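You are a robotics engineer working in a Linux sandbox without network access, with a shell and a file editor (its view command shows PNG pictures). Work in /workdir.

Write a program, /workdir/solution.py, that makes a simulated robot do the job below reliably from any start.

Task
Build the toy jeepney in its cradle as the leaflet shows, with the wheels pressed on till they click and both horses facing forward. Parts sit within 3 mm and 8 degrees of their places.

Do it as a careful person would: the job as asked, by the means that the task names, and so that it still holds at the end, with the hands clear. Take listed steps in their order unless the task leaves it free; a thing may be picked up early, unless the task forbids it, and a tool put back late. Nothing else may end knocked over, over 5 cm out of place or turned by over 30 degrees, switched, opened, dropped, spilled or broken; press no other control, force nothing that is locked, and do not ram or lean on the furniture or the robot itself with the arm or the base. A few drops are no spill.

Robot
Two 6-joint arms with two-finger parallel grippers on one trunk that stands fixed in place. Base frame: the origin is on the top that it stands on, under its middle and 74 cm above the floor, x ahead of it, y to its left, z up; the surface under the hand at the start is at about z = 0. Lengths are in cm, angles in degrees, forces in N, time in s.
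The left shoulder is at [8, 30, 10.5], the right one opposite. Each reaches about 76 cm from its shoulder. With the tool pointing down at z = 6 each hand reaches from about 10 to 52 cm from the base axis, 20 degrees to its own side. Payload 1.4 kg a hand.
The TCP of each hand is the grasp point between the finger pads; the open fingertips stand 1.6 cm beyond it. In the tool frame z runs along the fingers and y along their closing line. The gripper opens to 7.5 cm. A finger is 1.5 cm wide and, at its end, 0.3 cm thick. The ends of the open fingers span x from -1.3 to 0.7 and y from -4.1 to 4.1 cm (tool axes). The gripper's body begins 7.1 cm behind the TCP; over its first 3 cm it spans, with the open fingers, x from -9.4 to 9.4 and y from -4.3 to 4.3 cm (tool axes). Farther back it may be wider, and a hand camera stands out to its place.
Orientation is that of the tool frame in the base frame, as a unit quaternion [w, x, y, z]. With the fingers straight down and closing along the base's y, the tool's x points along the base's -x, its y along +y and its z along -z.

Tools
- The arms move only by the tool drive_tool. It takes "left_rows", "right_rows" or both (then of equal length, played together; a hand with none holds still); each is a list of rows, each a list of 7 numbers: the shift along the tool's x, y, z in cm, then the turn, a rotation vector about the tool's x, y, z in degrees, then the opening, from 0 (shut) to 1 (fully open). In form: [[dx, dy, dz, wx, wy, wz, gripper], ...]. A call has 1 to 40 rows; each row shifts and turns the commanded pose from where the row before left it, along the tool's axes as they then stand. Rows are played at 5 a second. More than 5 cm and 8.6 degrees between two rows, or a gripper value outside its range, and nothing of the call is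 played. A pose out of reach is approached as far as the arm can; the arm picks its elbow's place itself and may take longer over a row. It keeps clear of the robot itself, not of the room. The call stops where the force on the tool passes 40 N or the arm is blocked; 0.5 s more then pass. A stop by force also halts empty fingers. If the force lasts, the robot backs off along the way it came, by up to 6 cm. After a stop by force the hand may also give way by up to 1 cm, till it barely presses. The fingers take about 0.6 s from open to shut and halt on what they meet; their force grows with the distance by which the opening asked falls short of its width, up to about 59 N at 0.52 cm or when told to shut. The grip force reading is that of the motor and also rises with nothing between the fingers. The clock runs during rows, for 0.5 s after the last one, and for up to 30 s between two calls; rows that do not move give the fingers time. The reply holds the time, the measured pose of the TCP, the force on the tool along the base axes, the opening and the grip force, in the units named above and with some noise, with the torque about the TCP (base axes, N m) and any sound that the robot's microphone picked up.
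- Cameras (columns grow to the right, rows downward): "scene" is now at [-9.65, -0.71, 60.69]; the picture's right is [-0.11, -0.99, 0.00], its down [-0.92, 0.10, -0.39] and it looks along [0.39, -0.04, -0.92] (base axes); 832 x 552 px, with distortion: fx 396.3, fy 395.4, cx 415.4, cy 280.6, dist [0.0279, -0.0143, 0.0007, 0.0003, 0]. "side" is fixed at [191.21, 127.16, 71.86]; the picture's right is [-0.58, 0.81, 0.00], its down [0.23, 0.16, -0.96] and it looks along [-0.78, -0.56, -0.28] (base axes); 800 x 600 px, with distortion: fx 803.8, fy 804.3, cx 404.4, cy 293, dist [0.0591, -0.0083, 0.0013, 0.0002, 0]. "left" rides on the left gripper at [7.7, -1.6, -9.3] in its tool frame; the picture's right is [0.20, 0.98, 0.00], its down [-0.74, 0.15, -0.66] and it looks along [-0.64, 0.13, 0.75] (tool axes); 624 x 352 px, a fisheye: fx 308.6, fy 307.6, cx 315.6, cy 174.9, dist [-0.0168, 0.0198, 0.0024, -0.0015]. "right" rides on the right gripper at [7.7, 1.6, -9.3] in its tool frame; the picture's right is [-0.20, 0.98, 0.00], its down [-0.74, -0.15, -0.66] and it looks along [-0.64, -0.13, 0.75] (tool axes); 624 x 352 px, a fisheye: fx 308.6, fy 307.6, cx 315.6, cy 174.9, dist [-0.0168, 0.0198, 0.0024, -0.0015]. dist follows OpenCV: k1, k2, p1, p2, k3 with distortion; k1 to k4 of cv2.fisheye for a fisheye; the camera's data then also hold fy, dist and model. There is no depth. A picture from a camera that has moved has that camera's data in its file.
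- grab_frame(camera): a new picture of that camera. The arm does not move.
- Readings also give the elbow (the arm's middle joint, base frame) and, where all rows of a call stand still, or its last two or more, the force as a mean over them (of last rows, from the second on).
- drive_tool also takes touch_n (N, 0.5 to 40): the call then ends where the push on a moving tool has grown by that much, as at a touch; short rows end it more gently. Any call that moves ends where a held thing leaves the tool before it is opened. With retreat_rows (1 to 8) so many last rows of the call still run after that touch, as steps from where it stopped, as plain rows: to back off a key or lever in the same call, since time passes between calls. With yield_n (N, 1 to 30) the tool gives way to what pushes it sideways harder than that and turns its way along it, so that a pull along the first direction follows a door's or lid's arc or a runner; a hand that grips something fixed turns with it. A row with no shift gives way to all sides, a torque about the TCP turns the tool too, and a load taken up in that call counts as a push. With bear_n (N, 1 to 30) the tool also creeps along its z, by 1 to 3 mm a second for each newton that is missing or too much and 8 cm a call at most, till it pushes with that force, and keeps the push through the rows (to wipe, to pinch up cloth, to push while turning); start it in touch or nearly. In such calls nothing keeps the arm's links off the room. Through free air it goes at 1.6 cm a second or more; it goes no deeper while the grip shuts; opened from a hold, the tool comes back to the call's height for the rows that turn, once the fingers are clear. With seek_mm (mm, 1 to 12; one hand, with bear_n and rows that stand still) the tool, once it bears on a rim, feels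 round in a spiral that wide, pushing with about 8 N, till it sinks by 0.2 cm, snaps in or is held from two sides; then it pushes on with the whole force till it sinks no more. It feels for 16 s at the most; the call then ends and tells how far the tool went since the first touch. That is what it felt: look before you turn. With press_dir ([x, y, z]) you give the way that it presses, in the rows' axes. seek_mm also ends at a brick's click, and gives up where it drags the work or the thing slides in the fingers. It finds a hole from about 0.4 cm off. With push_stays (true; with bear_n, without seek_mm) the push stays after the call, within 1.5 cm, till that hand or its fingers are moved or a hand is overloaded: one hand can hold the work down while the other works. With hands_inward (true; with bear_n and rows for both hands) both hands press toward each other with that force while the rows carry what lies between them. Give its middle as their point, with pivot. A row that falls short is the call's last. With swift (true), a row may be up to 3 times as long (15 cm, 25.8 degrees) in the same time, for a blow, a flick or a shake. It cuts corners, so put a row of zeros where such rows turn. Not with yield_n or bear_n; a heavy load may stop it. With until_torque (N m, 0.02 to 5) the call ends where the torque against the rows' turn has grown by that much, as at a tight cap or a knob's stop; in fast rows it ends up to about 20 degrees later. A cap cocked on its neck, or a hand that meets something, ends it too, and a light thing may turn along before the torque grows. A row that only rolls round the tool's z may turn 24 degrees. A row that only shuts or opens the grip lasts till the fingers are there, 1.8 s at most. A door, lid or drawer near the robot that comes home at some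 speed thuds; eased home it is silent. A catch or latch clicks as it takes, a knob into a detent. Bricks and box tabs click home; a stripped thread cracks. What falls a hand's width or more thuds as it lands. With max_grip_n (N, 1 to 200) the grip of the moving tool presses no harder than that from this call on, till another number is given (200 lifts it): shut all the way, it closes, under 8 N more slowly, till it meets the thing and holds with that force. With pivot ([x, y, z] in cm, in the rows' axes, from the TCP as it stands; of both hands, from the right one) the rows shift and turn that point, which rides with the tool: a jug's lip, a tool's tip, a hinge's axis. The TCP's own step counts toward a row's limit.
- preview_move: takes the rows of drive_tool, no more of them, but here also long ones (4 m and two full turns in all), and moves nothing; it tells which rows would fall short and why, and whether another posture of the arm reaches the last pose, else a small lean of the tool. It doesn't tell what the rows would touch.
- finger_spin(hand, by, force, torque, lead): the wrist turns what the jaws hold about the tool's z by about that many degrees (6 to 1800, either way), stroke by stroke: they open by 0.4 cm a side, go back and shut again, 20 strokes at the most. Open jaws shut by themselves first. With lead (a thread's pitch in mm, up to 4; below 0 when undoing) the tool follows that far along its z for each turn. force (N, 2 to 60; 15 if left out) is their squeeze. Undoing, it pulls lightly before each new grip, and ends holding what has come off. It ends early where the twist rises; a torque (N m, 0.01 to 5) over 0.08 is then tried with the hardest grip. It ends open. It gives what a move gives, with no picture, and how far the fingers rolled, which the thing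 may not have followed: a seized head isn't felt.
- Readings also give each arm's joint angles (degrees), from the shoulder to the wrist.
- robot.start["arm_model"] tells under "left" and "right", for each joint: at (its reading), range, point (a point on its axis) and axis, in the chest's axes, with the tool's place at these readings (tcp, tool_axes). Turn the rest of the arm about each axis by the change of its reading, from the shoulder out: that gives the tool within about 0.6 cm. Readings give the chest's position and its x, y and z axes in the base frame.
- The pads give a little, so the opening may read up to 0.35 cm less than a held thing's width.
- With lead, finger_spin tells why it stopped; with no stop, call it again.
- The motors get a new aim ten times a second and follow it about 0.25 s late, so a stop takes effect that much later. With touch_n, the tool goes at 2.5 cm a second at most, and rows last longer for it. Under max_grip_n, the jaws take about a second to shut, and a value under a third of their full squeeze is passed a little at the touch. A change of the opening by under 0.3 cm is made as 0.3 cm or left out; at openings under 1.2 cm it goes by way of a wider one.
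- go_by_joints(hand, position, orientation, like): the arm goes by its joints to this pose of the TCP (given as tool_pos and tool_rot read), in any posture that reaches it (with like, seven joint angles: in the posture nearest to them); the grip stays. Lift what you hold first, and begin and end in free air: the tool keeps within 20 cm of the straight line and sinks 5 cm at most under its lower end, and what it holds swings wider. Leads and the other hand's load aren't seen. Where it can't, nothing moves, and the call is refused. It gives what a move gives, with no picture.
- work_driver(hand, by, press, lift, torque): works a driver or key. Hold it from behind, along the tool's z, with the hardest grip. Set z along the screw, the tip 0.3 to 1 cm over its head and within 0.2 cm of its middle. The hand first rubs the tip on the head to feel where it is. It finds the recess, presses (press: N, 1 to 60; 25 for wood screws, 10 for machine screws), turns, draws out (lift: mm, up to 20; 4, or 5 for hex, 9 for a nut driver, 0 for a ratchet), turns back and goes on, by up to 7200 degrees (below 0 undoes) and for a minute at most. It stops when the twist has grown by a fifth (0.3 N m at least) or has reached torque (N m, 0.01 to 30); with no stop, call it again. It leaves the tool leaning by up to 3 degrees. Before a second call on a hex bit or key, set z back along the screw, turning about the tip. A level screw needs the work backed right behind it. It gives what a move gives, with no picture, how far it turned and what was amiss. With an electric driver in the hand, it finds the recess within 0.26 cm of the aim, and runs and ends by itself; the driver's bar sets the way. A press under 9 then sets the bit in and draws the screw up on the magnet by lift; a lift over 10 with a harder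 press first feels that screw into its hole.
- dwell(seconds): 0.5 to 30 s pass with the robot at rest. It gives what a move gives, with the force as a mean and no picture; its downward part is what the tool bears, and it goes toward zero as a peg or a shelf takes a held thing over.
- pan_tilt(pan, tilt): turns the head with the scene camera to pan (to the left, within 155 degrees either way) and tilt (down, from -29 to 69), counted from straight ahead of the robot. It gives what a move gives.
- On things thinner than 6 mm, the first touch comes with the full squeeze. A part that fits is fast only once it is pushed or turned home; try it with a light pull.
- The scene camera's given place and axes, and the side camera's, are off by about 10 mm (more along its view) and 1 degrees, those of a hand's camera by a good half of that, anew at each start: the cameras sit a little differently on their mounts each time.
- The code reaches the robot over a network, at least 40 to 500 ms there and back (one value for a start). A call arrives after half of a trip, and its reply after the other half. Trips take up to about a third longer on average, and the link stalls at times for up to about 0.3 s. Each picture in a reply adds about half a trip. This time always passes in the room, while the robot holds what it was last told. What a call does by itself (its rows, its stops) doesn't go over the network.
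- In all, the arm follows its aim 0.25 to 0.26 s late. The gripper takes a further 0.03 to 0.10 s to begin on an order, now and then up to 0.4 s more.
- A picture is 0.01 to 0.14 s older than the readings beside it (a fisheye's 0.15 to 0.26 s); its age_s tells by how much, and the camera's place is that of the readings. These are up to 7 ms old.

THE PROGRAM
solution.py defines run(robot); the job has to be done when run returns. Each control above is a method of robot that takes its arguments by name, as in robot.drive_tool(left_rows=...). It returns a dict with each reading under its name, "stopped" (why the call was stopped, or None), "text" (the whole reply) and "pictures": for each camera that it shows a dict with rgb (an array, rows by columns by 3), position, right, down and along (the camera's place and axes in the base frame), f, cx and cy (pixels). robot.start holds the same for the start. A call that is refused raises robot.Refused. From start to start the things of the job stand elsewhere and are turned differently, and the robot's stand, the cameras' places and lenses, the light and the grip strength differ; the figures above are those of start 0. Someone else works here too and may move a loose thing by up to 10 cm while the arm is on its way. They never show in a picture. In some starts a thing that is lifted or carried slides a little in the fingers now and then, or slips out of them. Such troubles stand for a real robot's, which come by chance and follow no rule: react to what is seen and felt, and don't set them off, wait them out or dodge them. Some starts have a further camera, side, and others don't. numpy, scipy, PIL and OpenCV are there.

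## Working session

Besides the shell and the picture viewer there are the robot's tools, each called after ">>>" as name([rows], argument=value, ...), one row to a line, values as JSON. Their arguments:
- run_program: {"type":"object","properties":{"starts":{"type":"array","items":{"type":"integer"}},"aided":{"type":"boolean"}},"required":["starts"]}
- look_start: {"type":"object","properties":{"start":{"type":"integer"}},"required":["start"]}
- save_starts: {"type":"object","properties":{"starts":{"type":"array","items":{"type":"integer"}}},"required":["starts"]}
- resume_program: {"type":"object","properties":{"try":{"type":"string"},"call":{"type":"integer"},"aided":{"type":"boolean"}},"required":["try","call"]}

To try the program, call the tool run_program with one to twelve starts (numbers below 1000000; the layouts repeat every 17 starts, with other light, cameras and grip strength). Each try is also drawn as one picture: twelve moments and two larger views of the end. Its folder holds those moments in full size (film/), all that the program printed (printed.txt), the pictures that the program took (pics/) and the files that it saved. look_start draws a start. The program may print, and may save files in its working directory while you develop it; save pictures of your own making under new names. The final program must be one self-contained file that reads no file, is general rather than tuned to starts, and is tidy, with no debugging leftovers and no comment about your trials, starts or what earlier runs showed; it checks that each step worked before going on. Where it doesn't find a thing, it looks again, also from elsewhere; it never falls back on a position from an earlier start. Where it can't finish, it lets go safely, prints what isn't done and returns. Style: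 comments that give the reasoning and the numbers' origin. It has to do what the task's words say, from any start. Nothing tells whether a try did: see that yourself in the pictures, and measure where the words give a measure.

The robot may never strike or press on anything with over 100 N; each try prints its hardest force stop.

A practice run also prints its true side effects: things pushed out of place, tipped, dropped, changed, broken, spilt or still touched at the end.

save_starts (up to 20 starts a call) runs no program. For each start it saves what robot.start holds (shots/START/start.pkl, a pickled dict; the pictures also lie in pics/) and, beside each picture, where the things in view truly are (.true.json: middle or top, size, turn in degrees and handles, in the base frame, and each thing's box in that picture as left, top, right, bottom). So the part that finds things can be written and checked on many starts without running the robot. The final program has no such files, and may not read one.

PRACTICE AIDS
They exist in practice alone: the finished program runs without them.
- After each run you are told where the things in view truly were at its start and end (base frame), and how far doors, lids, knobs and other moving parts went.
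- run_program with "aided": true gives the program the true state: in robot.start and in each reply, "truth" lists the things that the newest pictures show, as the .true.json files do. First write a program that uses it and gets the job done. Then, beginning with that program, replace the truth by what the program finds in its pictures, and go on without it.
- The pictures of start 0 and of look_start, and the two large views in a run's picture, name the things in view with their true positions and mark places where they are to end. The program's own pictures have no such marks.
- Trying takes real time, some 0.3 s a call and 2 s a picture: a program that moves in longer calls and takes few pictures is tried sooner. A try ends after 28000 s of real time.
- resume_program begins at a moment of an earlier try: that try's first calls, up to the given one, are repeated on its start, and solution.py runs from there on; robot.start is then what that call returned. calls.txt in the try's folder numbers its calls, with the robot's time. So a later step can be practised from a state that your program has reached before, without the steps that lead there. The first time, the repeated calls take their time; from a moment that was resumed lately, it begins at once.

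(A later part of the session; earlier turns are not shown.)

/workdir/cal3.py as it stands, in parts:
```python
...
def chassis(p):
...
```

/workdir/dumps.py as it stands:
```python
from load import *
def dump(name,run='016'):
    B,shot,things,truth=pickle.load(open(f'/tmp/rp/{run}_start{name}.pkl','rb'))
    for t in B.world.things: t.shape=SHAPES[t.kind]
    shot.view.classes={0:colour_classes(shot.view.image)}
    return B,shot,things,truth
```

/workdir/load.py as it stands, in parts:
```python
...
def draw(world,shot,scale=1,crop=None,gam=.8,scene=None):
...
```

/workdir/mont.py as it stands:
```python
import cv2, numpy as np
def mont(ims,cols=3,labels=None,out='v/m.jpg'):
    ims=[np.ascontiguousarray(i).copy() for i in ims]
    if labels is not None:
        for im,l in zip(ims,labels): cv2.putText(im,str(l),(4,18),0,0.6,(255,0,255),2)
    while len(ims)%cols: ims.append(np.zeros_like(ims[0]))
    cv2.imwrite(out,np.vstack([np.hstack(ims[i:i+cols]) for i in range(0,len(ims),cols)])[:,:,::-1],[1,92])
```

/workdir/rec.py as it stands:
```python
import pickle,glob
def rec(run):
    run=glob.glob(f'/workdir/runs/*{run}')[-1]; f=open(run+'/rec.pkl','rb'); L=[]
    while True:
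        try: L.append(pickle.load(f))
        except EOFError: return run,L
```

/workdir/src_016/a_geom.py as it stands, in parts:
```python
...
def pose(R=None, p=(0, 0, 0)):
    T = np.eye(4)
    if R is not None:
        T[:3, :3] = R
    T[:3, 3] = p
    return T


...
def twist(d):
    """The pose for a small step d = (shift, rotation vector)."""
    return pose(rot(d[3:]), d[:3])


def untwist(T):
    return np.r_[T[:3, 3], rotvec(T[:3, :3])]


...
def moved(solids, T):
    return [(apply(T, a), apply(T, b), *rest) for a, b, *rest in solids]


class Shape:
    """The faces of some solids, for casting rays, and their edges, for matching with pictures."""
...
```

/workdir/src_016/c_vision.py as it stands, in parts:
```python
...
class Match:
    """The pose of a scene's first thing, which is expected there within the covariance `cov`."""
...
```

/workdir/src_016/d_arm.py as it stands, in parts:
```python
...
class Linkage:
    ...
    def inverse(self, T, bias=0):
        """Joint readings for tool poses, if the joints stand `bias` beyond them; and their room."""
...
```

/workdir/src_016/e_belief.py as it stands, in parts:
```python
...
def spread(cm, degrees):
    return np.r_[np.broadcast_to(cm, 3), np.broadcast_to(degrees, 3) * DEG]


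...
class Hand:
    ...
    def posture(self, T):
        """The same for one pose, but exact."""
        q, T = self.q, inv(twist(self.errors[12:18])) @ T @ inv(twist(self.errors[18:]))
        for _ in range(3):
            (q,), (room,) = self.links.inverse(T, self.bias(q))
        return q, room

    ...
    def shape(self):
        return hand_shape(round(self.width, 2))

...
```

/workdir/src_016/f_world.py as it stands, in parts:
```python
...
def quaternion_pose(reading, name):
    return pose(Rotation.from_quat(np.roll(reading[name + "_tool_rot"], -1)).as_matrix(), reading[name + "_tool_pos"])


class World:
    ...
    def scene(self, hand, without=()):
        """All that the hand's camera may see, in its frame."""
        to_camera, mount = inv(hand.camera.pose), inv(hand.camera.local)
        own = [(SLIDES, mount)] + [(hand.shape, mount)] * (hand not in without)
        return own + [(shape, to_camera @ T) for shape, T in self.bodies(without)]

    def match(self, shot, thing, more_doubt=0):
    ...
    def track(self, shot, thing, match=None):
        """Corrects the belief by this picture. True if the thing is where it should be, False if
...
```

```bash
cd /workdir && export OMP_NUM_THREADS=1 OPENBLAS_NUM_THREADS=1 && cat > t85.py <<'E'
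# does the arm move between the last drive reply and the picture?
from load import *
from rec import rec
for R in sys.argv[1:]:
    run,L=rec(R); st=L[0][2]; out=[]
    cam=lambda p: pose(Rotation.from_matrix(np.c_[p['right'],p['down'],p['along']]).as_matrix(),p['position'])
    loc={h:inv(quaternion_pose(st,h))@cam(st['pictures'][h]) for h in ('left','right')}
    last=st; D=[]
    for n,(k,a,r) in enumerate(L):
        if k=='drive_tool': last=r
        if k=='grab_frame':
            h=a['camera']; d=untwist(inv(quaternion_pose(last,h))@cam(r['pictures'][h])@inv(loc[h]))/spread(1,1)
            D.append((np.linalg.norm(d[:3]),np.linalg.norm(d[3:])))
            if D[-1][0]>.1 or D[-1][1]>.3: print(R,n,d,last[h+'_joint angles'])
    print(R,np.percentile(D,[50,90,99],axis=0).T)
E
SRC=src_016 python t85.py 016_start108 016_start107 016_start114
```

```text
016_start108 12 [-0.03 -0.09 -0.07 -0.01  0.14 -0.02] [10.5, -18.0, 0.0, 84.1, 79.9, 100.5, -94.3]
016_start108 16 [-0.05 -0.09 -0.06 -0.05  0.1   0.05] [54.0, -18.1, 0.0, 84.3, 79.9, 100.1, -94.8]
016_start108 18 [-0.09 -0.11 -0.04  0.07  0.05 -0.02] [72.2, -17.8, 0.0, 84.0, 79.9, 100.2, -94.6]
016_start108 63 [-0.06 -0.12  0.03 -0.02  0.2   0.21] [66.1, -27.8, 0.0, 134.7, 72.0, 88.3, -79.6]
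016_start108 66 [-0.06 -0.09 -0.01  0.09  0.19 -0.07] [67.7, -26.0, 0.0, 138.8, 66.3, 90.1, -78.3]
016_start108 70 [-0.08 -0.08 -0.    0.03  0.25 -0.09] [67.8, -25.5, 0.0, 140.7, 63.9, 90.1, -78.1]
016_start108 74 [-0.   -0.1  -0.    0.15  0.12 -0.03] [49.1, -4.7, 0.0, 129.2, 54.0, 88.8, -85.9]
016_start108 82 [-0.05 -0.11 -0.02  0.07  0.05 -0.02] [45.1, -7.6, 0.0, 121.2, 64.8, 89.0, -89.3]
016_start108 90 [-0.04 -0.09 -0.03  0.01  0.16 -0.01] [64.2, -5.5, 0.0, 127.0, 56.9, 90.4, -81.7]
016_start108 92 [-0.05 -0.08 -0.03  0.06  0.14 -0.01] [48.8, 29.1, 0.0, 86.7, 62.4, 89.6, -85.8]
016_start108 134 [-0.07  0.05 -0.08  0.13  0.1  -0.12] [-4.2, 60.4, 0.0, 42.7, 13.6, 85.9, 73.5]
016_start108 138 [ 0.02  0.27 -0.02 -0.19  0.16 -0.08] [-3.7, 70.2, 0.0, 40.2, 5.7, 85.6, 73.9]
016_start108 190 [-0.04 -0.09  0.01  0.08  0.12  0.05] [21.0, 40.1, 0.0, 61.2, 75.6, 98.7, -98.3]
016_start108 196 [-0.05 -0.08 -0.03  0.06  0.03 -0.1 ] [40.3, 1.2, 0.0, 103.1, 72.4, 97.9, -93.5]
016_start108 198 [-0.06 -0.1  -0.01  0.09  0.06 -0.08] [40.7, 1.2, 0.0, 106.4, 69.1, 97.9, -93.1]
016_start108 205 [-0.05 -0.1  -0.03 -0.02  0.2  -0.03] [42.2, 1.3, 0.0, 99.0, 76.7, 97.6, -92.1]
016_start108 278 [-0.04 -0.11 -0.04  0.08  0.18 -0.05] [38.6, 0.7, 0.0, 97.6, 64.9, 88.7, -96.6]
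016_start108 280 [-0.   -0.1  -0.04  0.02  0.22  0.02] [27.8, 4.5, 0.0, 93.2, 65.0, 88.8, -97.1]
016_start108 282 [-0.07 -0.1   0.    0.    0.17 -0.08] [88.0, 22.6, 0.0, 76.1, 66.4, 72.5, -50.7]
016_start108 290 [-0.05 -0.09 -0.02  0.03  0.15 -0.05] [90.0, 26.4, 0.0, 89.7, 48.7, 72.2, -48.7]
016_start108 302 [ 0.08 -0.09 -0.06  0.13  0.28 -0.09] [19.0, 64.6, 0.0, 17.3, 79.7, 75.0, -39.8]
016_start108 304 [-0.07 -0.08 -0.01  0.06  0.16  0.05] [34.4, 58.2, 0.0, 33.9, 75.8, 109.0, -105.9]
016_start108 309 [-0.05 -0.1  -0.02  0.07  0.09 -0.07] [33.9, 47.4, 0.0, 59.1, 58.7, 108.5, -108.5]
016_start108 319 [-0.08 -0.01 -0.1   0.27 -0.01 -0.07] [27.9, 54.3, 0.0, 21.5, 82.0, 110.2, 59.9]
016_start108 326 [-0.08  0.02 -0.09  0.08  0.1  -0.03] [8.6, 52.1, 0.0, 37.9, 81.3, 69.0, 108.0]
016_start108 335 [-0.11 -0.01 -0.05  0.18  0.14 -0.09] [8.7, 47.8, 0.0, 57.4, 65.3, 68.0, 108.9]
016_start108 337 [-0.11  0.   -0.06  0.05  0.11 -0.04] [8.6, 52.2, 0.0, 38.0, 77.0, 68.1, 110.3]
016_start108 348 [-0.1  -0.01 -0.04  0.06  0.18  0.  ] [9.3, 52.0, 0.0, 59.2, 55.7, 64.4, 112.0]
016_start108 350 [ 0.   -0.05 -0.1   0.1   0.07 -0.08] [8.4, -44.7, 0.0, 147.6, 8.6, 54.6, -12.2]
016_start108 367 [-0.03 -0.12 -0.03  0.06  0.06 -0.02] [30.4, -11.8, 0.0, 97.2, 77.3, 88.2, -96.0]
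016_start108 379 [-0.02 -0.09 -0.05 -0.    0.15 -0.04] [17.6, 12.4, 0.0, 88.9, 61.2, 87.2, -100.9]
016_start108 387 [-0.05 -0.09 -0.02  0.04  0.15 -0.07] [41.7, 52.5, 0.0, 26.4, 83.2, 87.4, -100.6]
016_start108 395 [-0.1  -0.05 -0.02  0.05  0.15  0.08] [-46.5, -1.3, 0.0, 111.3, 72.6, 89.0, 95.9]
016_start108 403 [-0.04 -0.13 -0.05  0.05  0.12  0.03] [23.7, 11.3, 0.0, 76.1, 55.7, 79.2, -111.8]
016_start108 405 [-0.07  0.02 -0.1   0.09  0.08 -0.05] [35.1, 30.1, 0.0, 61.5, 50.7, 89.9, 103.6]
016_start108 441 [-0.09  0.05 -0.03  0.06  0.03 -0.03] [33.2, -4.1, 0.0, 91.8, 75.3, 89.5, 106.5]
016_start108 445 [-0.07 -0.06 -0.04  0.1   0.12 -0.05] [44.7, 28.3, 0.0, 69.4, 44.3, 84.5, -103.8]
016_start108 447 [-0.12 -0.07 -0.05  0.02  0.16  0.1 ] [98.8, -50.2, 0.0, 152.7, 39.5, 92.0, -93.5]
016_start108 449 [-0.07 -0.08 -0.02  0.07  0.05 -0.13] [55.8, -10.7, 0.0, 123.5, 49.8, 88.7, -96.8]
016_start108 457 [-0.02 -0.09 -0.04 -0.05  0.21 -0.01] [14.9, -12.1, 0.0, 100.9, 75.2, 85.2, -110.8]
016_start108 465 [-0.07 -0.11 -0.05  0.08  0.13 -0.04] [21.7, 5.2, 0.0, 84.8, 73.3, 85.6, -107.6]
016_start108 [[0.07 0.12 0.15]
 [0.14 0.2  0.28]]
016_start107 12 [ 0.03 -0.11  0.01  0.03  0.09  0.02] [10.5, -18.4, 0.0, 84.4, 79.9, 100.3, -94.8]
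016_start107 14 [ 0.01 -0.11 -0.02  0.04  0.04  0.08] [32.3, -18.3, 0.0, 84.4, 79.9, 99.9, -94.9]
016_start107 16 [ 0.01 -0.11 -0.01  0.09  0.08  0.03] [53.8, -18.2, 0.0, 84.3, 79.8, 99.8, -95.2]
016_start107 18 [ 0.03 -0.15 -0.02  0.1   0.07 -0.04] [72.4, -17.9, 0.0, 84.1, 79.9, 100.2, -94.8]
016_start107 49 [ 0.05 -0.11  0.01  0.12  0.07 -0.  ] [41.8, 18.1, 0.0, 93.2, 53.3, 91.0, -97.9]
016_start107 51 [ 0.07 -0.07 -0.01  0.06  0.23 -0.01] [74.6, 19.1, 0.0, 92.0, 53.0, 91.1, -25.5]
016_start107 71 [-0.02 -0.11 -0.01  0.09  0.12 -0.08] [85.5, 16.8, 0.0, 85.1, 62.5, 90.4, -101.0]
016_start107 125 [ 0.03 -0.1  -0.01  0.06  0.11 -0.11] [55.3, -18.6, 0.0, 129.5, 69.3, 90.3, -82.8]
016_start107 127 [ 0.02 -0.1   0.    0.06  0.09 -0.03] [56.6, -16.6, 0.0, 133.4, 63.8, 91.8, -82.1]
016_start107 131 [ 0.01 -0.11  0.02  0.03  0.16 -0.1 ] [56.6, -16.0, 0.0, 135.2, 60.7, 92.0, -81.5]
016_start107 133 [ 0.04 -0.1   0.02  0.08  0.14 -0.01] [30.7, 12.8, 0.0, 111.3, 70.2, 94.9, -106.3]
016_start107 135 [ 0.06 -0.1   0.02  0.08  0.14  0.03] [29.2, 13.7, 0.0, 111.2, 70.0, 95.0, -108.5]
016_start107 144 [ 0.04 -0.12  0.03  0.09  0.18 -0.03] [52.6, 0.4, 0.0, 113.7, 66.1, 90.7, -86.3]
016_start107 146 [ 0.04 -0.1  -0.02  0.03  0.16  0.03] [53.5, 2.2, 0.0, 117.2, 60.4, 91.3, -84.4]
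016_start107 150 [ 0.03 -0.11  0.03 -0.    0.1   0.  ] [53.4, 2.9, 0.0, 118.8, 58.0, 92.0, -84.4]
016_start107 152 [ 0.02 -0.1  -0.    0.06  0.07 -0.1 ] [34.8, 31.9, 0.0, 82.3, 65.4, 91.4, -102.6]
016_start107 154 [ 0.04 -0.12 -0.01  0.05  0.17 -0.06] [33.8, 32.4, 0.0, 82.7, 64.5, 90.9, -103.9]
016_start107 163 [ 0.04 -0.08  0.04  0.09  0.05 -0.04] [31.2, 31.3, 0.0, 74.7, 72.7, 91.0, -105.2]
016_start107 193 [-0.06 -0.1   0.02 -0.01  0.13  0.01] [-14.6, 50.0, 0.0, 33.4, 80.2, 90.6, 96.9]
016_start107 195 [-0.04 -0.01  0.09 -0.04  0.09 -0.04] [-15.5, 54.4, 0.0, 27.2, 79.7, 96.2, 74.0]
016_start107 197 [-0.07 -0.07  0.02  0.06  0.05 -0.06] [-15.8, 48.7, 0.0, 50.3, 62.7, 96.2, 74.0]
016_start107 199 [-0.06 -0.08  0.01  0.08  0.1  -0.05] [-16.0, 51.2, 0.0, 48.9, 61.5, 96.7, 73.0]
016_start107 219 [-0.08 -0.06  0.01  0.14 -0.05 -0.12] [9.0, 49.9, 0.0, 40.8, 76.3, 105.8, 47.3]
016_start107 257 [-0.05 -0.11  0.02  0.22  0.13 -0.07] [-17.7, 26.4, 0.0, 82.0, 35.4, 90.2, 96.7]
016_start107 259 [-0.04 -0.11 -0.02  0.1   0.06  0.05] [-32.1, 58.6, 0.0, 39.7, 68.7, 63.5, 112.1]
016_start107 261 [-0.03 -0.12 -0.02  0.06  0.11 -0.11] [-30.9, 59.8, 0.0, 42.4, 65.1, 63.4, 114.0]
016_start107 265 [-0.06 -0.14 -0.02  0.08  0.07 -0.01] [-29.6, 61.9, 0.0, 39.7, 64.5, 63.2, 114.9]
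016_start107 268 [-0.05 -0.09  0.03  0.11  0.02 -0.01] [-21.9, 31.0, 0.0, 63.2, 70.6, 90.0, 97.3]
016_start107 294 [ 0.03 -0.15 -0.03  0.02  0.04 -0.08] [21.7, 28.9, 0.0, 70.4, 45.0, 88.7, -104.7]
016_start107 302 [ 0.05 -0.11 -0.03  0.08  0.14 -0.08] [36.5, 20.4, 0.0, 94.0, 30.8, 90.7, -101.0]
016_start107 310 [ 0.05 -0.09  0.02  0.04  0.16 -0.02] [6.6, -4.6, 0.0, 109.4, 60.7, 90.8, -101.0]
016_start107 322 [-0.08 -0.07 -0.02  0.07  0.07 -0.01] [-69.5, 12.6, 0.0, 107.1, 84.4, 91.2, -0.6]
016_start107 324 [ 0.03 -0.12 -0.02  0.03  0.02 -0.01] [21.2, 32.5, 0.0, 76.2, 37.4, 90.9, -101.2]
016_start107 332 [ 0.09 -0.11 -0.04  0.05  0.14 -0.03] [21.8, 28.8, 0.0, 70.3, 45.4, 88.6, -104.6]
016_start107 334 [-0.08 -0.07  0.01  0.08  0.04  0.03] [-90.8, -3.1, 0.0, 123.3, 83.1, 89.6, -23.3]
016_start107 337 [-0.08 -0.13  0.01  0.09  0.13 -0.04] [86.5, 20.4, 0.0, 83.6, 42.2, 88.0, -60.8]
016_start107 344 [-0.08 -0.11 -0.01  0.13  0.09  0.01] [-21.6, 31.0, 0.0, 63.1, 70.8, 90.9, 96.7]
016_start107 360 [-0.1  -0.09  0.02  0.09  0.13 -0.  ] [-62.8, 5.0, 0.0, 107.2, 72.4, 91.7, 21.7]
016_start107 362 [-0.03 -0.11 -0.03  0.06  0.13  0.01] [23.7, 30.2, 0.0, 64.6, 50.6, 92.3, 100.1]
016_start107 366 [ 0.02 -0.1  -0.01  0.09  0.06 -0.07] [21.9, 28.5, 0.0, 71.2, 44.5, 88.8, -104.6]
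016_start107 374 [ 0.03 -0.12  0.    0.08  0.14  0.01] [36.6, 20.5, 0.0, 93.9, 30.6, 90.6, -101.1]
016_start107 [[0.07 0.12 0.15]
 [0.14 0.2  0.26]]
016_start114 98 [-0.06  0.08 -0.01 -0.03  0.13 -0.09] [16.1, -15.7, 0.0, 130.1, 82.1, 86.6, -75.9]
016_start114 120 [-0.07  0.08 -0.01 -0.11  0.1   0.02] [9.8, 2.8, 0.0, 112.1, 66.6, 91.4, -80.2]
016_start114 122 [ 0.06  0.1  -0.03 -0.04  0.02 -0.04] [-88.1, 33.3, 0.0, 60.7, 86.0, 90.3, 47.6]
016_start114 150 [-0.01  0.11 -0.02 -0.07  0.07  0.06] [-76.4, 50.3, 0.0, 49.7, 80.7, 89.9, 92.3]
016_start114 157 [ 0.04  0.1   0.02 -0.08  0.07 -0.05] [-76.2, 50.1, 0.0, 50.8, 79.0, 89.8, 92.7]
016_start114 169 [ 0.08 -0.04  0.15 -0.04 -0.11  0.08] [-29.0, 13.0, 0.0, 93.2, 66.5, 85.6, -29.2]
016_start114 192 [ 0.05  0.11  0.   -0.09  0.05  0.01] [-64.6, 22.3, 0.0, 88.2, 70.0, 89.9, 113.3]
016_start114 198 [-0.    0.1  -0.   -0.07  0.08 -0.03] [-64.0, 23.8, 0.0, 94.6, 62.3, 89.7, 114.5]
016_start114 296 [ 0.06  0.08 -0.03 -0.04 -0.01 -0.02] [-33.6, -38.3, 0.0, 125.5, 79.3, 85.5, 82.2]
016_start114 302 [ 0.07  0.08 -0.03 -0.04  0.05 -0.01] [-17.0, -14.0, 0.0, 112.5, 85.9, 100.1, 71.0]
016_start114 327 [ 0.05  0.08 -0.04 -0.08  0.05  0.06] [-28.1, -19.0, 0.0, 116.3, 68.9, 87.3, 89.9]
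016_start114 341 [ 0.02  0.12  0.   -0.06  0.08  0.03] [79.2, 26.4, 0.0, 87.0, 67.1, 88.7, -101.7]
016_start114 349 [ 0.02  0.14 -0.05 -0.09  0.12 -0.02] [79.5, 26.2, 0.0, 84.7, 69.4, 89.2, -101.9]
016_start114 505 [ 0.08  0.1  -0.02  0.05  0.06 -0.05] [-22.1, -21.0, 0.0, 108.4, 78.6, 87.1, 89.0]
016_start114 518 [ 0.03 -0.08  0.06  0.25  0.08 -0.08] [94.5, 3.7, 0.0, 84.3, 37.3, 100.8, 107.7]
016_start114 [[0.06 0.1  0.14]
 [0.09 0.15 0.19]]
```

```bash
cd /workdir && export OMP_NUM_THREADS=1 OPENBLAS_NUM_THREADS=1 && cat > t84.py <<'E'
from dumps import *
from rec import rec
B,shot,things,truth=dump('108_302'); W=B.world; H=shot.hand
W.track(shot,H)
run,L=rec('016_start108')
rows=np.array(L[301][1]['left_rows']); print(rows[-6:])
# commanded path backwards from the end
T=B.left.command; path=[T]
for r in rows[::-1]: T=T@inv(twist(np.r_[r[:3],r[3:6]*DEG])); path.append(T)
q0=shot.q
ims=[]
for k in range(1,6):
  for f in (0,.25,.5,.75):
    X=path[k]@twist(f*untwist(inv(path[k])@path[k+1]))
    q=H.links.inverse(X)[0][0]; s=Shot(H,q,shot.width,shot.view)
    ms=[W.match(s,t) for t in (B.leaflet,B.roof,B.chassis,B.sign)]
    print(k,f,q/DEG,np.array([m.score for m in ms]))
print([ (L[n][2].get('clock')) for n in range(296,306)])
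E
SRC=src_016 python t84.py; grep -E "^ *30[0-4] " runs/*016_start108/calls.txt | cut -c1-200
```

```text
[[-2.84  1.88  2.85  1.85 -1.62  0.03  0.84]
 [-2.27  1.67  3.41  1.86 -1.65  0.03  0.84]
 [-1.47  1.3   3.5   1.7  -1.52  0.03  0.84]
 [-0.82  1.01  3.6   1.64 -1.48  0.03  0.84]
 [-0.51  0.43  3.49  0.2  -0.78  0.03  0.84]
 [ 0.    0.    0.    0.    0.    0.    0.84]]
1 0 [-19.42  62.31  22.13  77.59 -15.16  39.5 ] [0.04 0.07 0.   0.02]
1 0.25 [-19.23  61.18  22.51  78.52 -15.06  39.71] [0.04 0.08 0.08 0.02]
1 0.5 [-19.03  60.26  22.46  79.66 -14.95  39.92] [0.04 0.09 0.04 0.02]
1 0.75 [-18.84  59.56  21.97  81.02 -14.85  40.14] [0.05 0.03 0.03 0.01]
2 0 [-18.64  59.11  20.96  82.66 -14.74  40.36] [0.04 0.05 0.06 0.01]
2 0.25 [-18.67  56.14  24.88  81.71 -14.18  40.33] [0.02 0.02 0.04 0.01]
2 0.5 [-18.7   53.84  27.43  81.48 -13.62  40.29] [0.02 0.04 0.02 0.01]
2 0.75 [-18.73  51.87  29.29  81.59 -13.06  40.26] [0.02 0.05 0.03 0.01]
3 0 [-18.76  50.12  30.7   81.95 -12.5   40.23] [0.03 0.02 0.03 0.01]
3 0.25 [-18.79  47.4   34.04  81.33 -11.92  40.19] [0.07 0.02 0.02 0.01]
3 0.5 [-18.82  45.01  36.71  81.07 -11.34  40.16] [0.1  0.03 0.01 0.01]
3 0.75 [-18.85  42.83  38.92  81.05 -10.76  40.13] [0.02 0.02 0.01 0.01]
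4 0 [-18.88  40.81  40.78  81.22 -10.18  40.09] [0.02 0.02 0.01 0.01]
4 0.25 [-18.91  37.99  44.16  80.67  -9.55  40.06] [0.03 0.02 0.01 0.01]
4 0.5 [-18.94  35.4   47.04  80.39  -8.92  40.02] [0.03 0.02 0.01 0.01]
4 0.75 [-18.98  32.97  49.55  80.32  -8.29  39.98] [0.03 0.01 0.01 0.02]
5 0 [-19.01  30.68  51.76  80.42  -7.65  39.94] [0.02 0.02 0.01 0.01]
5 0.25 [-19.04  27.99  54.91  79.96  -7.03  39.91] [0.02 0.02 0.01 0.02]
5 0.5 [-19.08  25.44  57.74  79.7   -6.41  39.87] [0.04 0.02 0.01 0.02]
5 0.75 [-19.11  23.01  60.29  79.59  -5.78  39.84] [0.06 0.02 0.02 0.03]
[652.5, 655.0, None, 659.6, None, 673.3, None, 685.6, None, 689.1]
300 659.8 s grab_frame
301 673.3 s drive_tool
302 673.6 s grab_frame
303 685.6 s drive_tool
304 685.9 s grab_frame
```

```bash
cd /workdir && export OMP_NUM_THREADS=1 OPENBLAS_NUM_THREADS=1 && cat src/c_vision.py src/d_arm.py
```

```text
# ----------------------------------------------------------------------------------------------
# Pictures. A thing's pose is found by laying the edges of its shape on those in a hand camera's
# picture. A "scene" is a list of (shape, pose in the camera's frame), the thing sought first.
# ----------------------------------------------------------------------------------------------
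QUARTER_TURN = np.array([[0.0, 1], [-1, 0]])
IMAGE_CIRCLE = 325      # px; the fisheye's picture is black outside this radius
TABLE_TINT = np.array([0.895, 1, 0.905])     # the pale green of the table, with no colour cast


def ramp(x, zero, one):
    return np.clip((x - zero) / (one - zero), 0, 1)


def colour_classes(image):
    """How well each pixel suits each colour class, for a picture with the table at 200."""
    image = cv2.GaussianBlur(image, (0, 0), 0.6) + 4
    hue, sat, val = cv2.split(cv2.cvtColor(image, cv2.COLOR_RGB2HSV))

    def near(centre, inner, outer):
        return ramp(np.abs((hue - centre + 180) % 360 - 180), outer, inner)
    dark = ramp(val, 135, 85) * ramp(sat * val, 32, 18)
    classes = {TABLE: near(120, 45, 70) * ramp(sat, 0.5, 0.35) * ramp(val, 45, 90),
               BLACK: dark, FINGER: dark, LIGHT: 1 - dark, ANY: np.full_like(val, 0.5),
               CHROME: 0.25 + 0.45 * ramp(val, 60, 130) * ramp(sat, 0.5, 0.25),
               WOOD: np.maximum(near(34, 7, 16) * ramp(sat, 0.22, 0.38) * ramp(val, 25, 50) * ramp(sat, 0.95, 0.75),
                                near(40, 16, 26) * ramp(sat, 0.35, 0.5) * ramp(val, 12, 24) * ramp(val, 70, 50)),   # in the shade
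               RED: near(2, 12, 22) * ramp(sat, 0.25, 0.45) * ramp(val, 25, 50),
               YELLOW: near(44, 9, 16) * ramp(sat, 0.3, 0.55) * ramp(val, 35, 70),
               DECAL: near(22, 28, 36) * ramp(sat, 0.45, 0.7) * ramp(val, 25, 50),
               BLUE: near(222, 20, 35) * ramp(sat, 0.15, 0.35) * ramp(val, 15, 35),
               GREEN: near(135, 25, 40) * ramp(sat, 0.3, 0.48) * ramp(val, 10, 24),
               PAPER: near(30, 45, 70) * ramp(sat, 0.36, 0.26) * ramp(val, 85, 120)}
    # The sign is yellow, but its face pales under the lamps and turns olive in the shade.
    # Blurred edges of wood give thin stripes of such colours too.
    faded = np.maximum(near(49, 7, 14) * ramp(sat, 0.1, 0.16) * ramp(val, 150, 200),
                       near(56, 9, 17) * ramp(sat, 0.28, 0.42) * ramp(val, 35, 70))
    classes[CREAM] = np.maximum(classes[YELLOW], cv2.morphologyEx(faded, cv2.MORPH_OPEN, np.ones((3, 3))))
    # Chrome on the table mirrors the table. It shows only by differing from the table round it.
    weight = classes[TABLE][..., None] ** 4 + np.float32(1e-3)
    around = cv2.blur(image * weight, (65, 65)) / cv2.blur(weight, (65, 65))[..., None]
    odd = 0.85 * ramp(np.linalg.norm(image - around, axis=2) / np.linalg.norm(around, axis=2), 0.08, 0.2)
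    classes[GLINT], classes[BARE] = 0.15 + odd, classes[TABLE] * (1 - odd)
    return (255 * np.stack([classes[c] for c in sorted(classes)], -1)).astype(np.uint8)


class Lens:
    def __init__(self, picture):
        self.size = np.array(picture["rgb"].shape[1::-1])
        self.focal, self.centre = np.array([picture["f"], picture["fy"]]), np.array([picture["cx"], picture["cy"]])
        self.stretch = np.r_[np.asarray(picture["dist"])[::-1], 1]

    def project(self, P):
        r = np.hypot(P[..., 0], P[..., 1]) + 1e-9
        angle = np.arctan2(r, P[..., 2])
        return (angle * np.polyval(self.stretch, angle ** 2) / r)[..., None] * P[..., :2] * self.focal + self.centre

    def rays(self, pixels):
        u = (pixels - self.centre) / self.focal
        angle = r = np.linalg.norm(u, axis=-1) + 1e-9
        for _ in range(3):
            angle = r / np.polyval(self.stretch, angle ** 2)
        return np.concatenate([u * (np.sin(angle) / r)[..., None], np.cos(angle)[..., None]], -1)

    def shows(self, pixels, margin=5):
        return ((pixels > margin) & (pixels < self.size - 1 - margin)).all(-1) & \
               (np.linalg.norm(pixels - self.centre, axis=-1) < IMAGE_CIRCLE + 5 - margin)

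    def flow(self, T, P):
        """How the pixels of a body's points P move with a small step of its pose T."""
        seen = apply(T, P)
        shifts = np.stack([self.project(seen + 1e-3 * axis) - self.project(seen) for axis in T[:3, :3].T], -1) * 1e3
        return np.concatenate([shifts, np.cross(P[:, None], shifts)], -1)


class View(Lens):
    """A picture whose colour cast and exposure have been set right by the table. A camera keeps its
    cast, so `tints` gathers the table's colour in all its pictures."""

    def __init__(self, picture, tints):
        super().__init__(picture)
        spots = cv2.GaussianBlur(picture["rgb"], (0, 0), 2)[::4, ::4].reshape(-1, 3) + 1.0
        pixels = np.stack(np.meshgrid(*(np.arange(0, n, 4) for n in self.size)), -1).reshape(-1, 2)
        rays = self.rays(pixels) @ np.array([picture["right"], picture["down"], picture["along"]])
        x, y, _ = (picture["position"] + rays * picture["position"][2] / np.maximum(-rays[:, 2:], 1e-3)).T
        # Right in front of the robot, what is pale and lit is table or paper; the table is greener.
        pale = spots[(abs(x - 25) < 20) & (abs(y) < 45) & (spots.min(1) > 0.7 * spots.max(1)) & (abs(spots[:, 1] - 170) < 80)]
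        if len(pale) > 1000:
            lit = (pale / pale[:, 1:2])[pale[:, 1] >= np.percentile(pale[:, 1], 40)]
            tints.append(np.median(lit[lit.sum(1) <= np.median(lit.sum(1))], axis=0))
        balance = TABLE_TINT / np.median(tints or [TABLE_TINT], axis=0)
        red, green, blue = (spots * balance).T
        table = green[(green > 1.03 * np.maximum(red, blue)) & (green < 1.3 * red) & (green > 70)]
        gain = np.clip(200 / np.percentile(table, 80), 0.75, 1.35) if len(table) > 100 else 1
        self.image = (picture["rgb"] * gain * balance).astype(np.float32)
        self.classes = {0: colour_classes(self.image)}

    def suits(self, pixels, colours, blur=0):
        if blur not in self.classes:
            self.classes[blur] = cv2.blur(self.classes[0], (2 * blur + 1, 2 * blur + 1))
        x, y = np.moveaxis(np.clip(pixels + 0.5, 0, self.size - 1).astype(int), -1, 0)
        return self.classes[blur][y, x, colours] / np.float32(255)

    def colours(self, pixels):
        return cv2.remap(self.image, pixels.astype(np.float32), None, cv2.INTER_LINEAR,
                         borderMode=cv2.BORDER_REPLICATE)


def cast(scene, rays):
    """For each ray: distance, index in the scene, colour class and normal of what it meets."""
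    n = len(rays)
    depth, who, colour, normal = np.full(n, 1e3), np.full(n, -1), np.full(n, TABLE), np.zeros((n, 3))
    for index, (shape, T) in enumerate(scene):
        centre = apply(T, shape.centre)
        along = rays @ centre
        i = np.flatnonzero((centre @ centre - along ** 2 < shape.radius ** 2) & (along > -shape.radius))
        if len(i):
            d, face = shape.cast(inv(T)[:3, 3], rays[i] @ T[:3, :3])
            nearer = d < depth[i]
            i, face = i[nearer], face[nearer]
            depth[i], who[i], colour[i] = d[nearer], index, shape.colour[face]
            normal[i] = shape.normal[face] @ T[:3, :3].T
    return depth, who, colour, normal


class Edges:
    """Points on the edges of a scene's first thing that should show, about `gap` pixels apart."""

    def __init__(self, lens, scene, gap, most=400):
        shape, T = scene[0]
        facing = shape.normal @ inv(T)[:3, 3] > shape.offset
        one, other = facing[shape.face1], facing[shape.face2]
        shown = np.where(shape.smooth, one != other, one | other)
        A, B = apply(T, shape.a[shown]), apply(T, shape.b[shown])
        ends = np.r_[0, np.cumsum(np.linalg.norm(unit(A) - unit(B), axis=1) * lens.focal[0])]
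        gap = max(gap, ends[-1] / (3 * most))
        marks = np.arange(gap / 2, ends[-1], gap)
        k = np.searchsorted(ends, marks) - 1
        P = A[k] + (B - A)[k] * ((marks - ends[k]) / np.diff(ends)[k])[:, None]
        pixels = lens.project(P)
        normal = unit(lens.project(P + 0.01 * unit(B - A)[k]) - pixels) @ QUARTER_TURN
        keep = lens.shows(pixels) & (P[:, 2] > 1)
        P, pixels, normal = P[keep], pixels[keep], normal[keep]

        # Rays just either side tell whether an edge is hidden, and which colours meet at it.
        def beside(offset):
            hits = cast(scene, lens.rays(np.vstack([pixels - offset * normal, pixels + offset * normal])))
            return (h.reshape(2, len(pixels), *h.shape[1:]) for h in hits)
        depth, who, colour, face = beside(0.7)
        distance = np.linalg.norm(P, axis=1)
        slack = 0.2 + distance / 200
        own = (who == 0) & (np.abs(depth - distance) < slack)
        step = (colour[0] != colour[1]) | ((face[0] * face[1]).sum(1) < 0.8) | (np.ptp(depth, axis=0) > 2 * slack)
        keep = own.any(0) & (depth.min(0) > distance - slack) & step
        self.points, pixels, normal, colour = apply(inv(T), P[keep]), pixels[keep], normal[keep], colour[:, keep]

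        # Creases may not show at all, thin stripes blur and chrome takes any colour: they count less.
        _, _, farther, _ = beside(2.5)
        self.plain = colour[0] != colour[1]
        broad = (farther == colour).all(0) & ~np.isin(colour, (CHROME, ANY)).any(0)
        self.trust = np.where(self.plain, np.where(broad, 1, 0.35), 0.12)
        self.length = self.trust.sum() * gap
        colour[(colour == TABLE) & (colour[::-1] == FINGER)] = LIGHT    # the room may be behind a finger
        if (shape.colour == CHROME).all():
            glints = (colour == CHROME) & (colour[::-1] == TABLE)
            colour[glints], colour[glints[::-1]] = GLINT, BARE
        self.pixels, self.normal, self.colour = pixels, normal, colour
        self.flow = lens.flow(T, self.points)
        self.across = np.einsum("na,nak->nk", self.normal, self.flow)

    def doubt(self, cov):
        """How far (px) the edges may be off for this covariance of the pose."""
        return np.sqrt(np.einsum("nak,kl,nal->", self.flow, cov, self.flow) / len(self.flow))

    def find(self, view, reach):
        """For each point, the offset (px) and quality (0..1) of the best edge within `reach`."""
        offsets = np.arange(-reach - 1.5, reach + 1.6, 0.5)
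        line = self.pixels[:, None] + offsets[:, None] * self.normal[:, None]
        profile = sum(view.colours(line + side * (self.normal @ QUARTER_TURN)[:, None]) for side in (-1.5, 0, 1.5)) / 3
        change = profile[:, 4:] - profile[:, :-4] + profile[:, 3:-1] - profile[:, 1:-3]
        strength = np.linalg.norm(change, axis=2) / 1.5
        before, here, after = strength[:, :-2], strength[:, 1:-1], strength[:, 2:]
        offsets, line = offsets[3:-3], line[:, 3:-3]
        peak = offsets + 0.25 * (before - after) / np.minimum(before - 2 * here + after, -1e-6)
        quality = ((here >= before) & (here > after)) / (1 + ((10 + 0.06 * profile[:, 3:-3].mean(2)) / (here + 1e-6)) ** 2)

        # The right colours have to lie on the right sides, and black is darker than all else.
        (aa, ab), (ba, bb) = [[view.suits(line + side * self.normal[:, None], colour[:, None])
                               for side in (-2, 2)] for colour in self.colour]
        quality *= (0.1 + np.sqrt(aa * bb)) * np.where(aa - ab + bb - ba < -0.1, 0.1, 1)
        dark = np.isin(self.colour, (BLACK, FINGER)).astype(int)
        quality *= np.where((dark[0] - dark[1])[:, None] * change[:, 1:-1].sum(2) < 0, 0.1, 1)
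        best = np.arange(len(line)), (quality * np.exp(-(offsets / reach) ** 2)).argmax(1)
        return np.clip(peak[best], -reach, reach), quality[best]


def presence(view, scene):
    """The share of the first thing's pixels that look more like it than like what is behind it.
    This needs no sharp edges. It is a half if too little shows to tell: chrome takes any colour,
    and in the hand's shadow all colours may be as dark as black."""
    shape, T = scene[0]
    P = apply(T, shape.centre + (shape.hi.max(0) - shape.centre) * np.random.default_rng(0).uniform(-0.9, 0.9, (400, 3)))
    P = P[view.shows(view.project(P)) & (P[:, 2] > 1)]
    (_, who, own, _), behind = cast(scene, unit(P)), cast(scene[1:], unit(P))[2]
    if len(P) < 60:
        return 0.5
    pixels = view.project(P)
    telling = (view.colours(pixels[None])[0].max(1) > 35) | (own == BLACK) | np.isin(behind, (BLACK, FINGER))
    use = (who == 0) & (own != behind) & ~np.isin(own, (CHROME, ANY)) & telling
    rival = view.suits(pixels, np.where(behind == TABLE, BARE, behind))
    return np.mean((view.suits(pixels, own) > np.maximum(rival - 0.1, 0.3))[use]) if use.sum() >= 60 else 0.5


def lettering(view, T):
    """How well the face of a sign at T shows its word upright, and how well upside down.
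    The word is 4.4 by 0.65 cm and is compared at 20 px a cm."""
    ink = cv2.putText(np.zeros((60, 400), np.uint8), "PALENGKE", (8, 52), cv2.FONT_HERSHEY_SIMPLEX, 2, 255, 8)
    x, y, w, h = cv2.boundingRect(ink)
    word = np.pad(cv2.resize(ink[y:y + h, x:x + w], (88, 13), interpolation=cv2.INTER_AREA), 3)
    word, face = cv2.GaussianBlur(word.astype(np.float32), (0, 0), 1.2), np.sign(inv(T)[0, 3])
    grid = np.stack(np.meshgrid(face * np.arange(-52, 53), np.arange(40, 11, -1)), -1) / 20
    dark = -view.colours(view.project(apply(T, np.insert(grid, 0, 0.33 * face, axis=2))))[..., 1]
    return [cv2.matchTemplate(np.rot90(dark, k).copy(), word, cv2.TM_CCOEFF_NORMED).max() for k in (0, 2)]


def rough_step(view, scene, cov, rng):
    """Searches within `cov` for the step that best brings the colours to their sides of the edges.
    Gives the step, its merit (0..1) and the width (px) of the edges that were used."""
    edges = Edges(view, scene, 3, most=130)
    use = edges.plain
    if use.sum() < 6:
        return np.zeros(6), 0, 0
    pixels, normal, flow, (inner, outer) = edges.pixels[use], edges.normal[use], edges.flow[use], edges.colour[:, use]
    blur = int(np.clip(min(edges.doubt(cov) / 3, pixels.std(0).mean() / 5), 1, 5))
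    mean, spread, stiffness = np.zeros(6), 2 * cov, np.linalg.inv(cov)
    for count in (400, 150, 150, 150, 150):
        steps = np.vstack([mean, mean + rng.standard_normal((count, 6)) @ np.linalg.cholesky(spread).T])
        moved = pixels + (steps @ flow.reshape(-1, 6).T).reshape(len(steps), -1, 2)
        merit = (view.suits(moved - (blur + 0.5) * normal, inner, blur) *
                 view.suits(moved + (blur + 0.5) * normal, outer, blur)) @ edges.trust[use] / edges.trust[use].sum()
        best = steps[np.argsort(0.001 * ((steps @ stiffness) * steps).sum(1) - merit)[:20]]
        mean, spread = best.mean(0), 0.8 * np.cov(best.T) + 0.2 * spread
    return best[0], merit.max(), blur


class Match:
    """The pose of a scene's first thing, which is expected there within the covariance `cov`."""
    LEAST = 10          # edge points needed to say anything
    EDGE_ERROR = 0.6    # px; neighbouring points share their errors, so at most 40 count in full

    def __init__(self, view, scene, cov):
        (shape, start), others = scene[0], scene[1:]
        self.pose, self.score, self.length = start, 0, 0
        edges = Edges(view, scene, 3)
        if len(edges.pixels) < self.LEAST:
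            return
        doubt, rng, scale = edges.doubt(cov), np.random.default_rng(0), 1
        if edges.length < 15 + 4 * doubt:       # a scrap of a thing fits in too many places
            return
        while doubt * scale > 2.5:
            step, _, blur = rough_step(view, [(shape, self.pose)] + others, cov * scale ** 2, rng)
            self.pose, scale = self.pose @ twist(step), min(scale / 3, 1.5 * blur / doubt)

        # Rounded edges and errors of the shapes come to about 0.5 mm, which is a pixel at 14 cm.
        stiffness = np.linalg.inv(cov)
        coarse = np.clip(14 / np.median(np.linalg.norm(apply(start, edges.points), axis=1)), 1, 2)
        for reach in coarse * np.array((5, 3.5, 2.5) if doubt > 1.2 else (3.5, 2.5)):
            if self.pose is not start:
                edges = Edges(view, [(shape, self.pose)] + others, 3)
            if len(edges.pixels) < self.LEAST:
                return
            offset, quality = edges.find(view, reach)
            weight = quality * np.sqrt(edges.trust)
            weight *= min(1, 40 / (weight.sum() + 1e-9)) / (coarse * self.EDGE_ERROR) ** 2
            so_far, step = untwist(inv(start) @ self.pose), np.zeros(6)
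            for _ in range(5):
                robust = weight / (1 + (3 * (offset - edges.across @ step) / reach) ** 2) ** 2
                self.info = (edges.across.T * robust) @ edges.across
                step = np.linalg.solve(self.info + stiffness, edges.across.T @ (robust * offset) - stiffness @ so_far)
            self.pose = self.pose @ twist(step)
        fits = quality * np.exp(-((offset - edges.across @ step) / coarse) ** 2 / 2)
        self.step = untwist(inv(start) @ self.pose)
        self.surprise = np.sqrt(self.step @ stiffness @ self.step)      # in standard deviations
        self.score = np.average(fits, weights=edges.trust)
        self.length = edges.length

    @property
    def evidence(self):
        """Edges that are laid anywhere on a busy picture score up to about 0.25."""
        return (self.score - 0.25) * np.sqrt(self.length)

    @property
    def amount(self):
        """How much of the picture it explains. A wrong pose may score well by hiding most of its edges."""
        return (self.score - 0.25) * self.length


# ----------------------------------------------------------------------------------------------
# Kinematics. Joints here are (slew, shoulder, elbow, pitch, swing, roll), alike for both arms,
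# with swing 0 for a straight wrist. The lengths are those of robot.start["arm_model"].
# ----------------------------------------------------------------------------------------------
SHOULDER, UPPER_ARM, WRIST = (2.0, 10.5), 26.4, 7.4
FOREARM, FOREARM_RISE = np.hypot(24.5, 6.0), np.arctan2(6.0, 24.5)
WRIST_IN_TOOL = np.array([-4.41, 0, -16.63])
LEVEL_TOOL = np.array([[0.0, 0, 1], [0, 1, 0], [-1, 0, 0]])


def turns(axis, angles):
    R = np.zeros((len(angles), 3, 3))
    i, j = (axis + 1) % 3, (axis + 2) % 3
    R[:, axis, axis] = 1
    R[:, i, i] = R[:, j, j] = np.cos(angles)
    R[:, j, i], R[:, i, j] = np.sin(angles), -np.sin(angles)
    return R


class Linkage:
    """Forward and inverse kinematics of one arm, for many postures at once."""

    def __init__(self, model):
        used = [0, 1, 3, 4, 5, 6]
        self.foot = np.r_[model["point"][0][:2], 0.0]
        spans = np.array(model["range"])[used] - np.array([0, 0, 0, 0, 90, 0])[:, None]
        spans[0] *= model["axis"][0][2]
        self.low, self.high = np.sort(spans * DEG, axis=1).T

    def forward(self, q):
        """Tool poses; the places of shoulder, elbow, pitch joint and wrist; the swing axis."""
        q = np.atleast_2d(q)
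        slew = turns(2, q[:, 0])
        forearm, pitch = q[:, 1] + q[:, 2] - np.pi / 2 - FOREARM_RISE, q[:, 1:4].sum(1) - np.pi / 2
        joints = [self.foot + slew @ np.array([SHOULDER[0], 0, SHOULDER[1]])]
        for length, dip in ((UPPER_ARM, q[:, 1] - np.pi / 2), (FOREARM, forearm), (WRIST, pitch)):
            link = slew @ turns(1, dip)
            joints.append(joints[-1] + length * link[:, :, 0])
        T = np.tile(np.eye(4), (len(q), 1, 1))
        T[:, :3, :3] = link @ turns(2, q[:, 4]) @ turns(0, q[:, 5]) @ LEVEL_TOOL
        T[:, :3, 3] = joints[-1] - T[:, :3, :3] @ WRIST_IN_TOOL
        return T, np.stack(joints, 1), link[:, :, 2]

    def inverse(self, T, bias=0):
        """Joint readings for tool poses, if the joints stand `bias` beyond them; and their room."""
        T = np.reshape(T, (-1, 4, 4))
        w = T[:, :3, 3] + T[:, :3, :3] @ WRIST_IN_TOOL - self.foot
        middle = (self.low[0] + self.high[0]) / 2
        slew = (np.arctan2(w[:, 1], w[:, 0]) - middle + np.pi) % (2 * np.pi) + middle - np.pi
        R = turns(2, -slew) @ T[:, :3, :3] @ LEVEL_TOOL.T
        pitch, swing = np.arctan2(-R[:, 2, 0], R[:, 0, 0]), np.arcsin(np.clip(R[:, 1, 0], -1, 1))
        roll = np.arctan2(-R[:, 1, 2], R[:, 1, 1])
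        out = np.hypot(w[:, 0], w[:, 1]) - WRIST * np.cos(pitch) - SHOULDER[0]
        up = w[:, 2] + WRIST * np.sin(pitch) - SHOULDER[1]
        cos_bend = (out ** 2 + up ** 2 - UPPER_ARM ** 2 - FOREARM ** 2) / (2 * UPPER_ARM * FOREARM)
        bend = np.arccos(np.clip(cos_bend, -1, 1))
        shoulder = np.arctan2(out, up) - np.arctan2(FOREARM * np.sin(bend), UPPER_ARM + FOREARM * np.cos(bend))
        elbow = bend + FOREARM_RISE
        q = np.c_[slew, shoulder, elbow, pitch + np.pi / 2 - shoulder - elbow, swing, roll]
        return q - bias, np.where(np.abs(cos_bend) < 1, self.room(q - bias), -1)

    def jacobian(self, q):
        """How the tool moves, in its own axes, with each joint."""
        nearby = self.forward(q + 1e-4 * np.eye(7, 6, -1))[0]
        steps = inv(nearby[0]) @ nearby[1:] * 1e4
        return np.c_[steps[:, :3, 3], steps[:, [2, 0, 1], [1, 2, 0]]].T

    def room(self, q):
        """Distance (rad) from the limits. A straight elbow counts as one, and so does a wrist within
        7 cm of the slew axis, where small steps of the tool ask for great ones of that joint."""
        forearm, pitch = q[:, 1] + q[:, 2] - FOREARM_RISE, q[:, 1:4].sum(1)
        out = SHOULDER[0] + UPPER_ARM * np.sin(q[:, 1]) + FOREARM * np.sin(forearm) + WRIST * np.sin(pitch)
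        return np.c_[q - self.low, self.high - q, (q[:, 2] - FOREARM_RISE) / 3, (out - 7) / 15].min(1)
```

```bash
cd /workdir && export OMP_NUM_THREADS=1 OPENBLAS_NUM_THREADS=1 && cat > t84.py <<'E'
from dumps import *
from rec import rec
B,shot,things,truth=dump('108_302'); W=B.world; H=shot.hand
W.track(shot,H)
cam=H.camera.pose; C=B.chassis.pose
use=[t for t in W.things if t.known and (B.chassis in t.chain or t in (B.sign,B.leaflet))]
big=Shape(sum([moved(t.shape.solids,inv(cam)@t.pose) for t in use],[]))
best=None
for seed in range(6):
    cov=np.diag(spread(1.2,4)**2)
    T=twist(np.random.default_rng(seed).normal(size=6)*spread(.7,3))
    m=Match(shot.view,[(big,T)]+W.scene(H,W.things),cov)
    newcam=cam@inv(m.pose); tool=newcam@inv(H.camera.local)
    q=H.posture(tool)[0]
    print(m.score,untwist(inv(H.pose)@tool)/spread(1,1),(q-shot.q)/DEG, tool[:3,3]-H.pose[:3,3])
    if best is None or m.score>best.score: best=m
cv2.imwrite('v/m.jpg',cv2.resize(draw(W,shot,scene=[(big,best.pose)]+W.scene(H,W.things)),None,fx=1.5,fy=1.5)[...,::-1])
E
SRC=src_016 python t84.py
```

```text
0.44638370828322027 [ 1.84 -0.94  1.07  1.94  2.77 -0.31] [ 0.11 -6.53 16.38 -6.34  0.3   0.58] [-1.44  0.77 -1.66]
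0.19323892162239312 [ 1.6  -0.65  1.5   4.02  2.87  0.91] [ 0.43  3.82 -3.33  4.61 -1.22  2.53] [-1.    0.56 -1.98]
0.54175990313424 [ 1.93 -0.88  1.05  2.38  1.81 -0.75] [ 0.58 -7.6  18.53 -7.75 -0.78  0.54] [-1.43  0.87 -1.68]
0.4035865913384425 [ 1.92 -1.06  0.99  0.65  2.28 -1.75] [ -0.02  -9.8   22.58 -10.52   0.95  -1.28] [-1.59  0.79 -1.62]
0.3659795344808167 [ 1.87 -1.1   0.98 -0.09  2.99 -1.66] [ -0.44  -9.64  22.18 -10.28   2.08  -1.6 ] [-1.61  0.74 -1.59]
0.12512689374227917 [ 1.36 -0.39 -0.12  5.34 10.98 -1.7 ] [-0.39  3.4  -3.31 12.03  3.14  0.36] [-0.95  0.99 -0.38]
```

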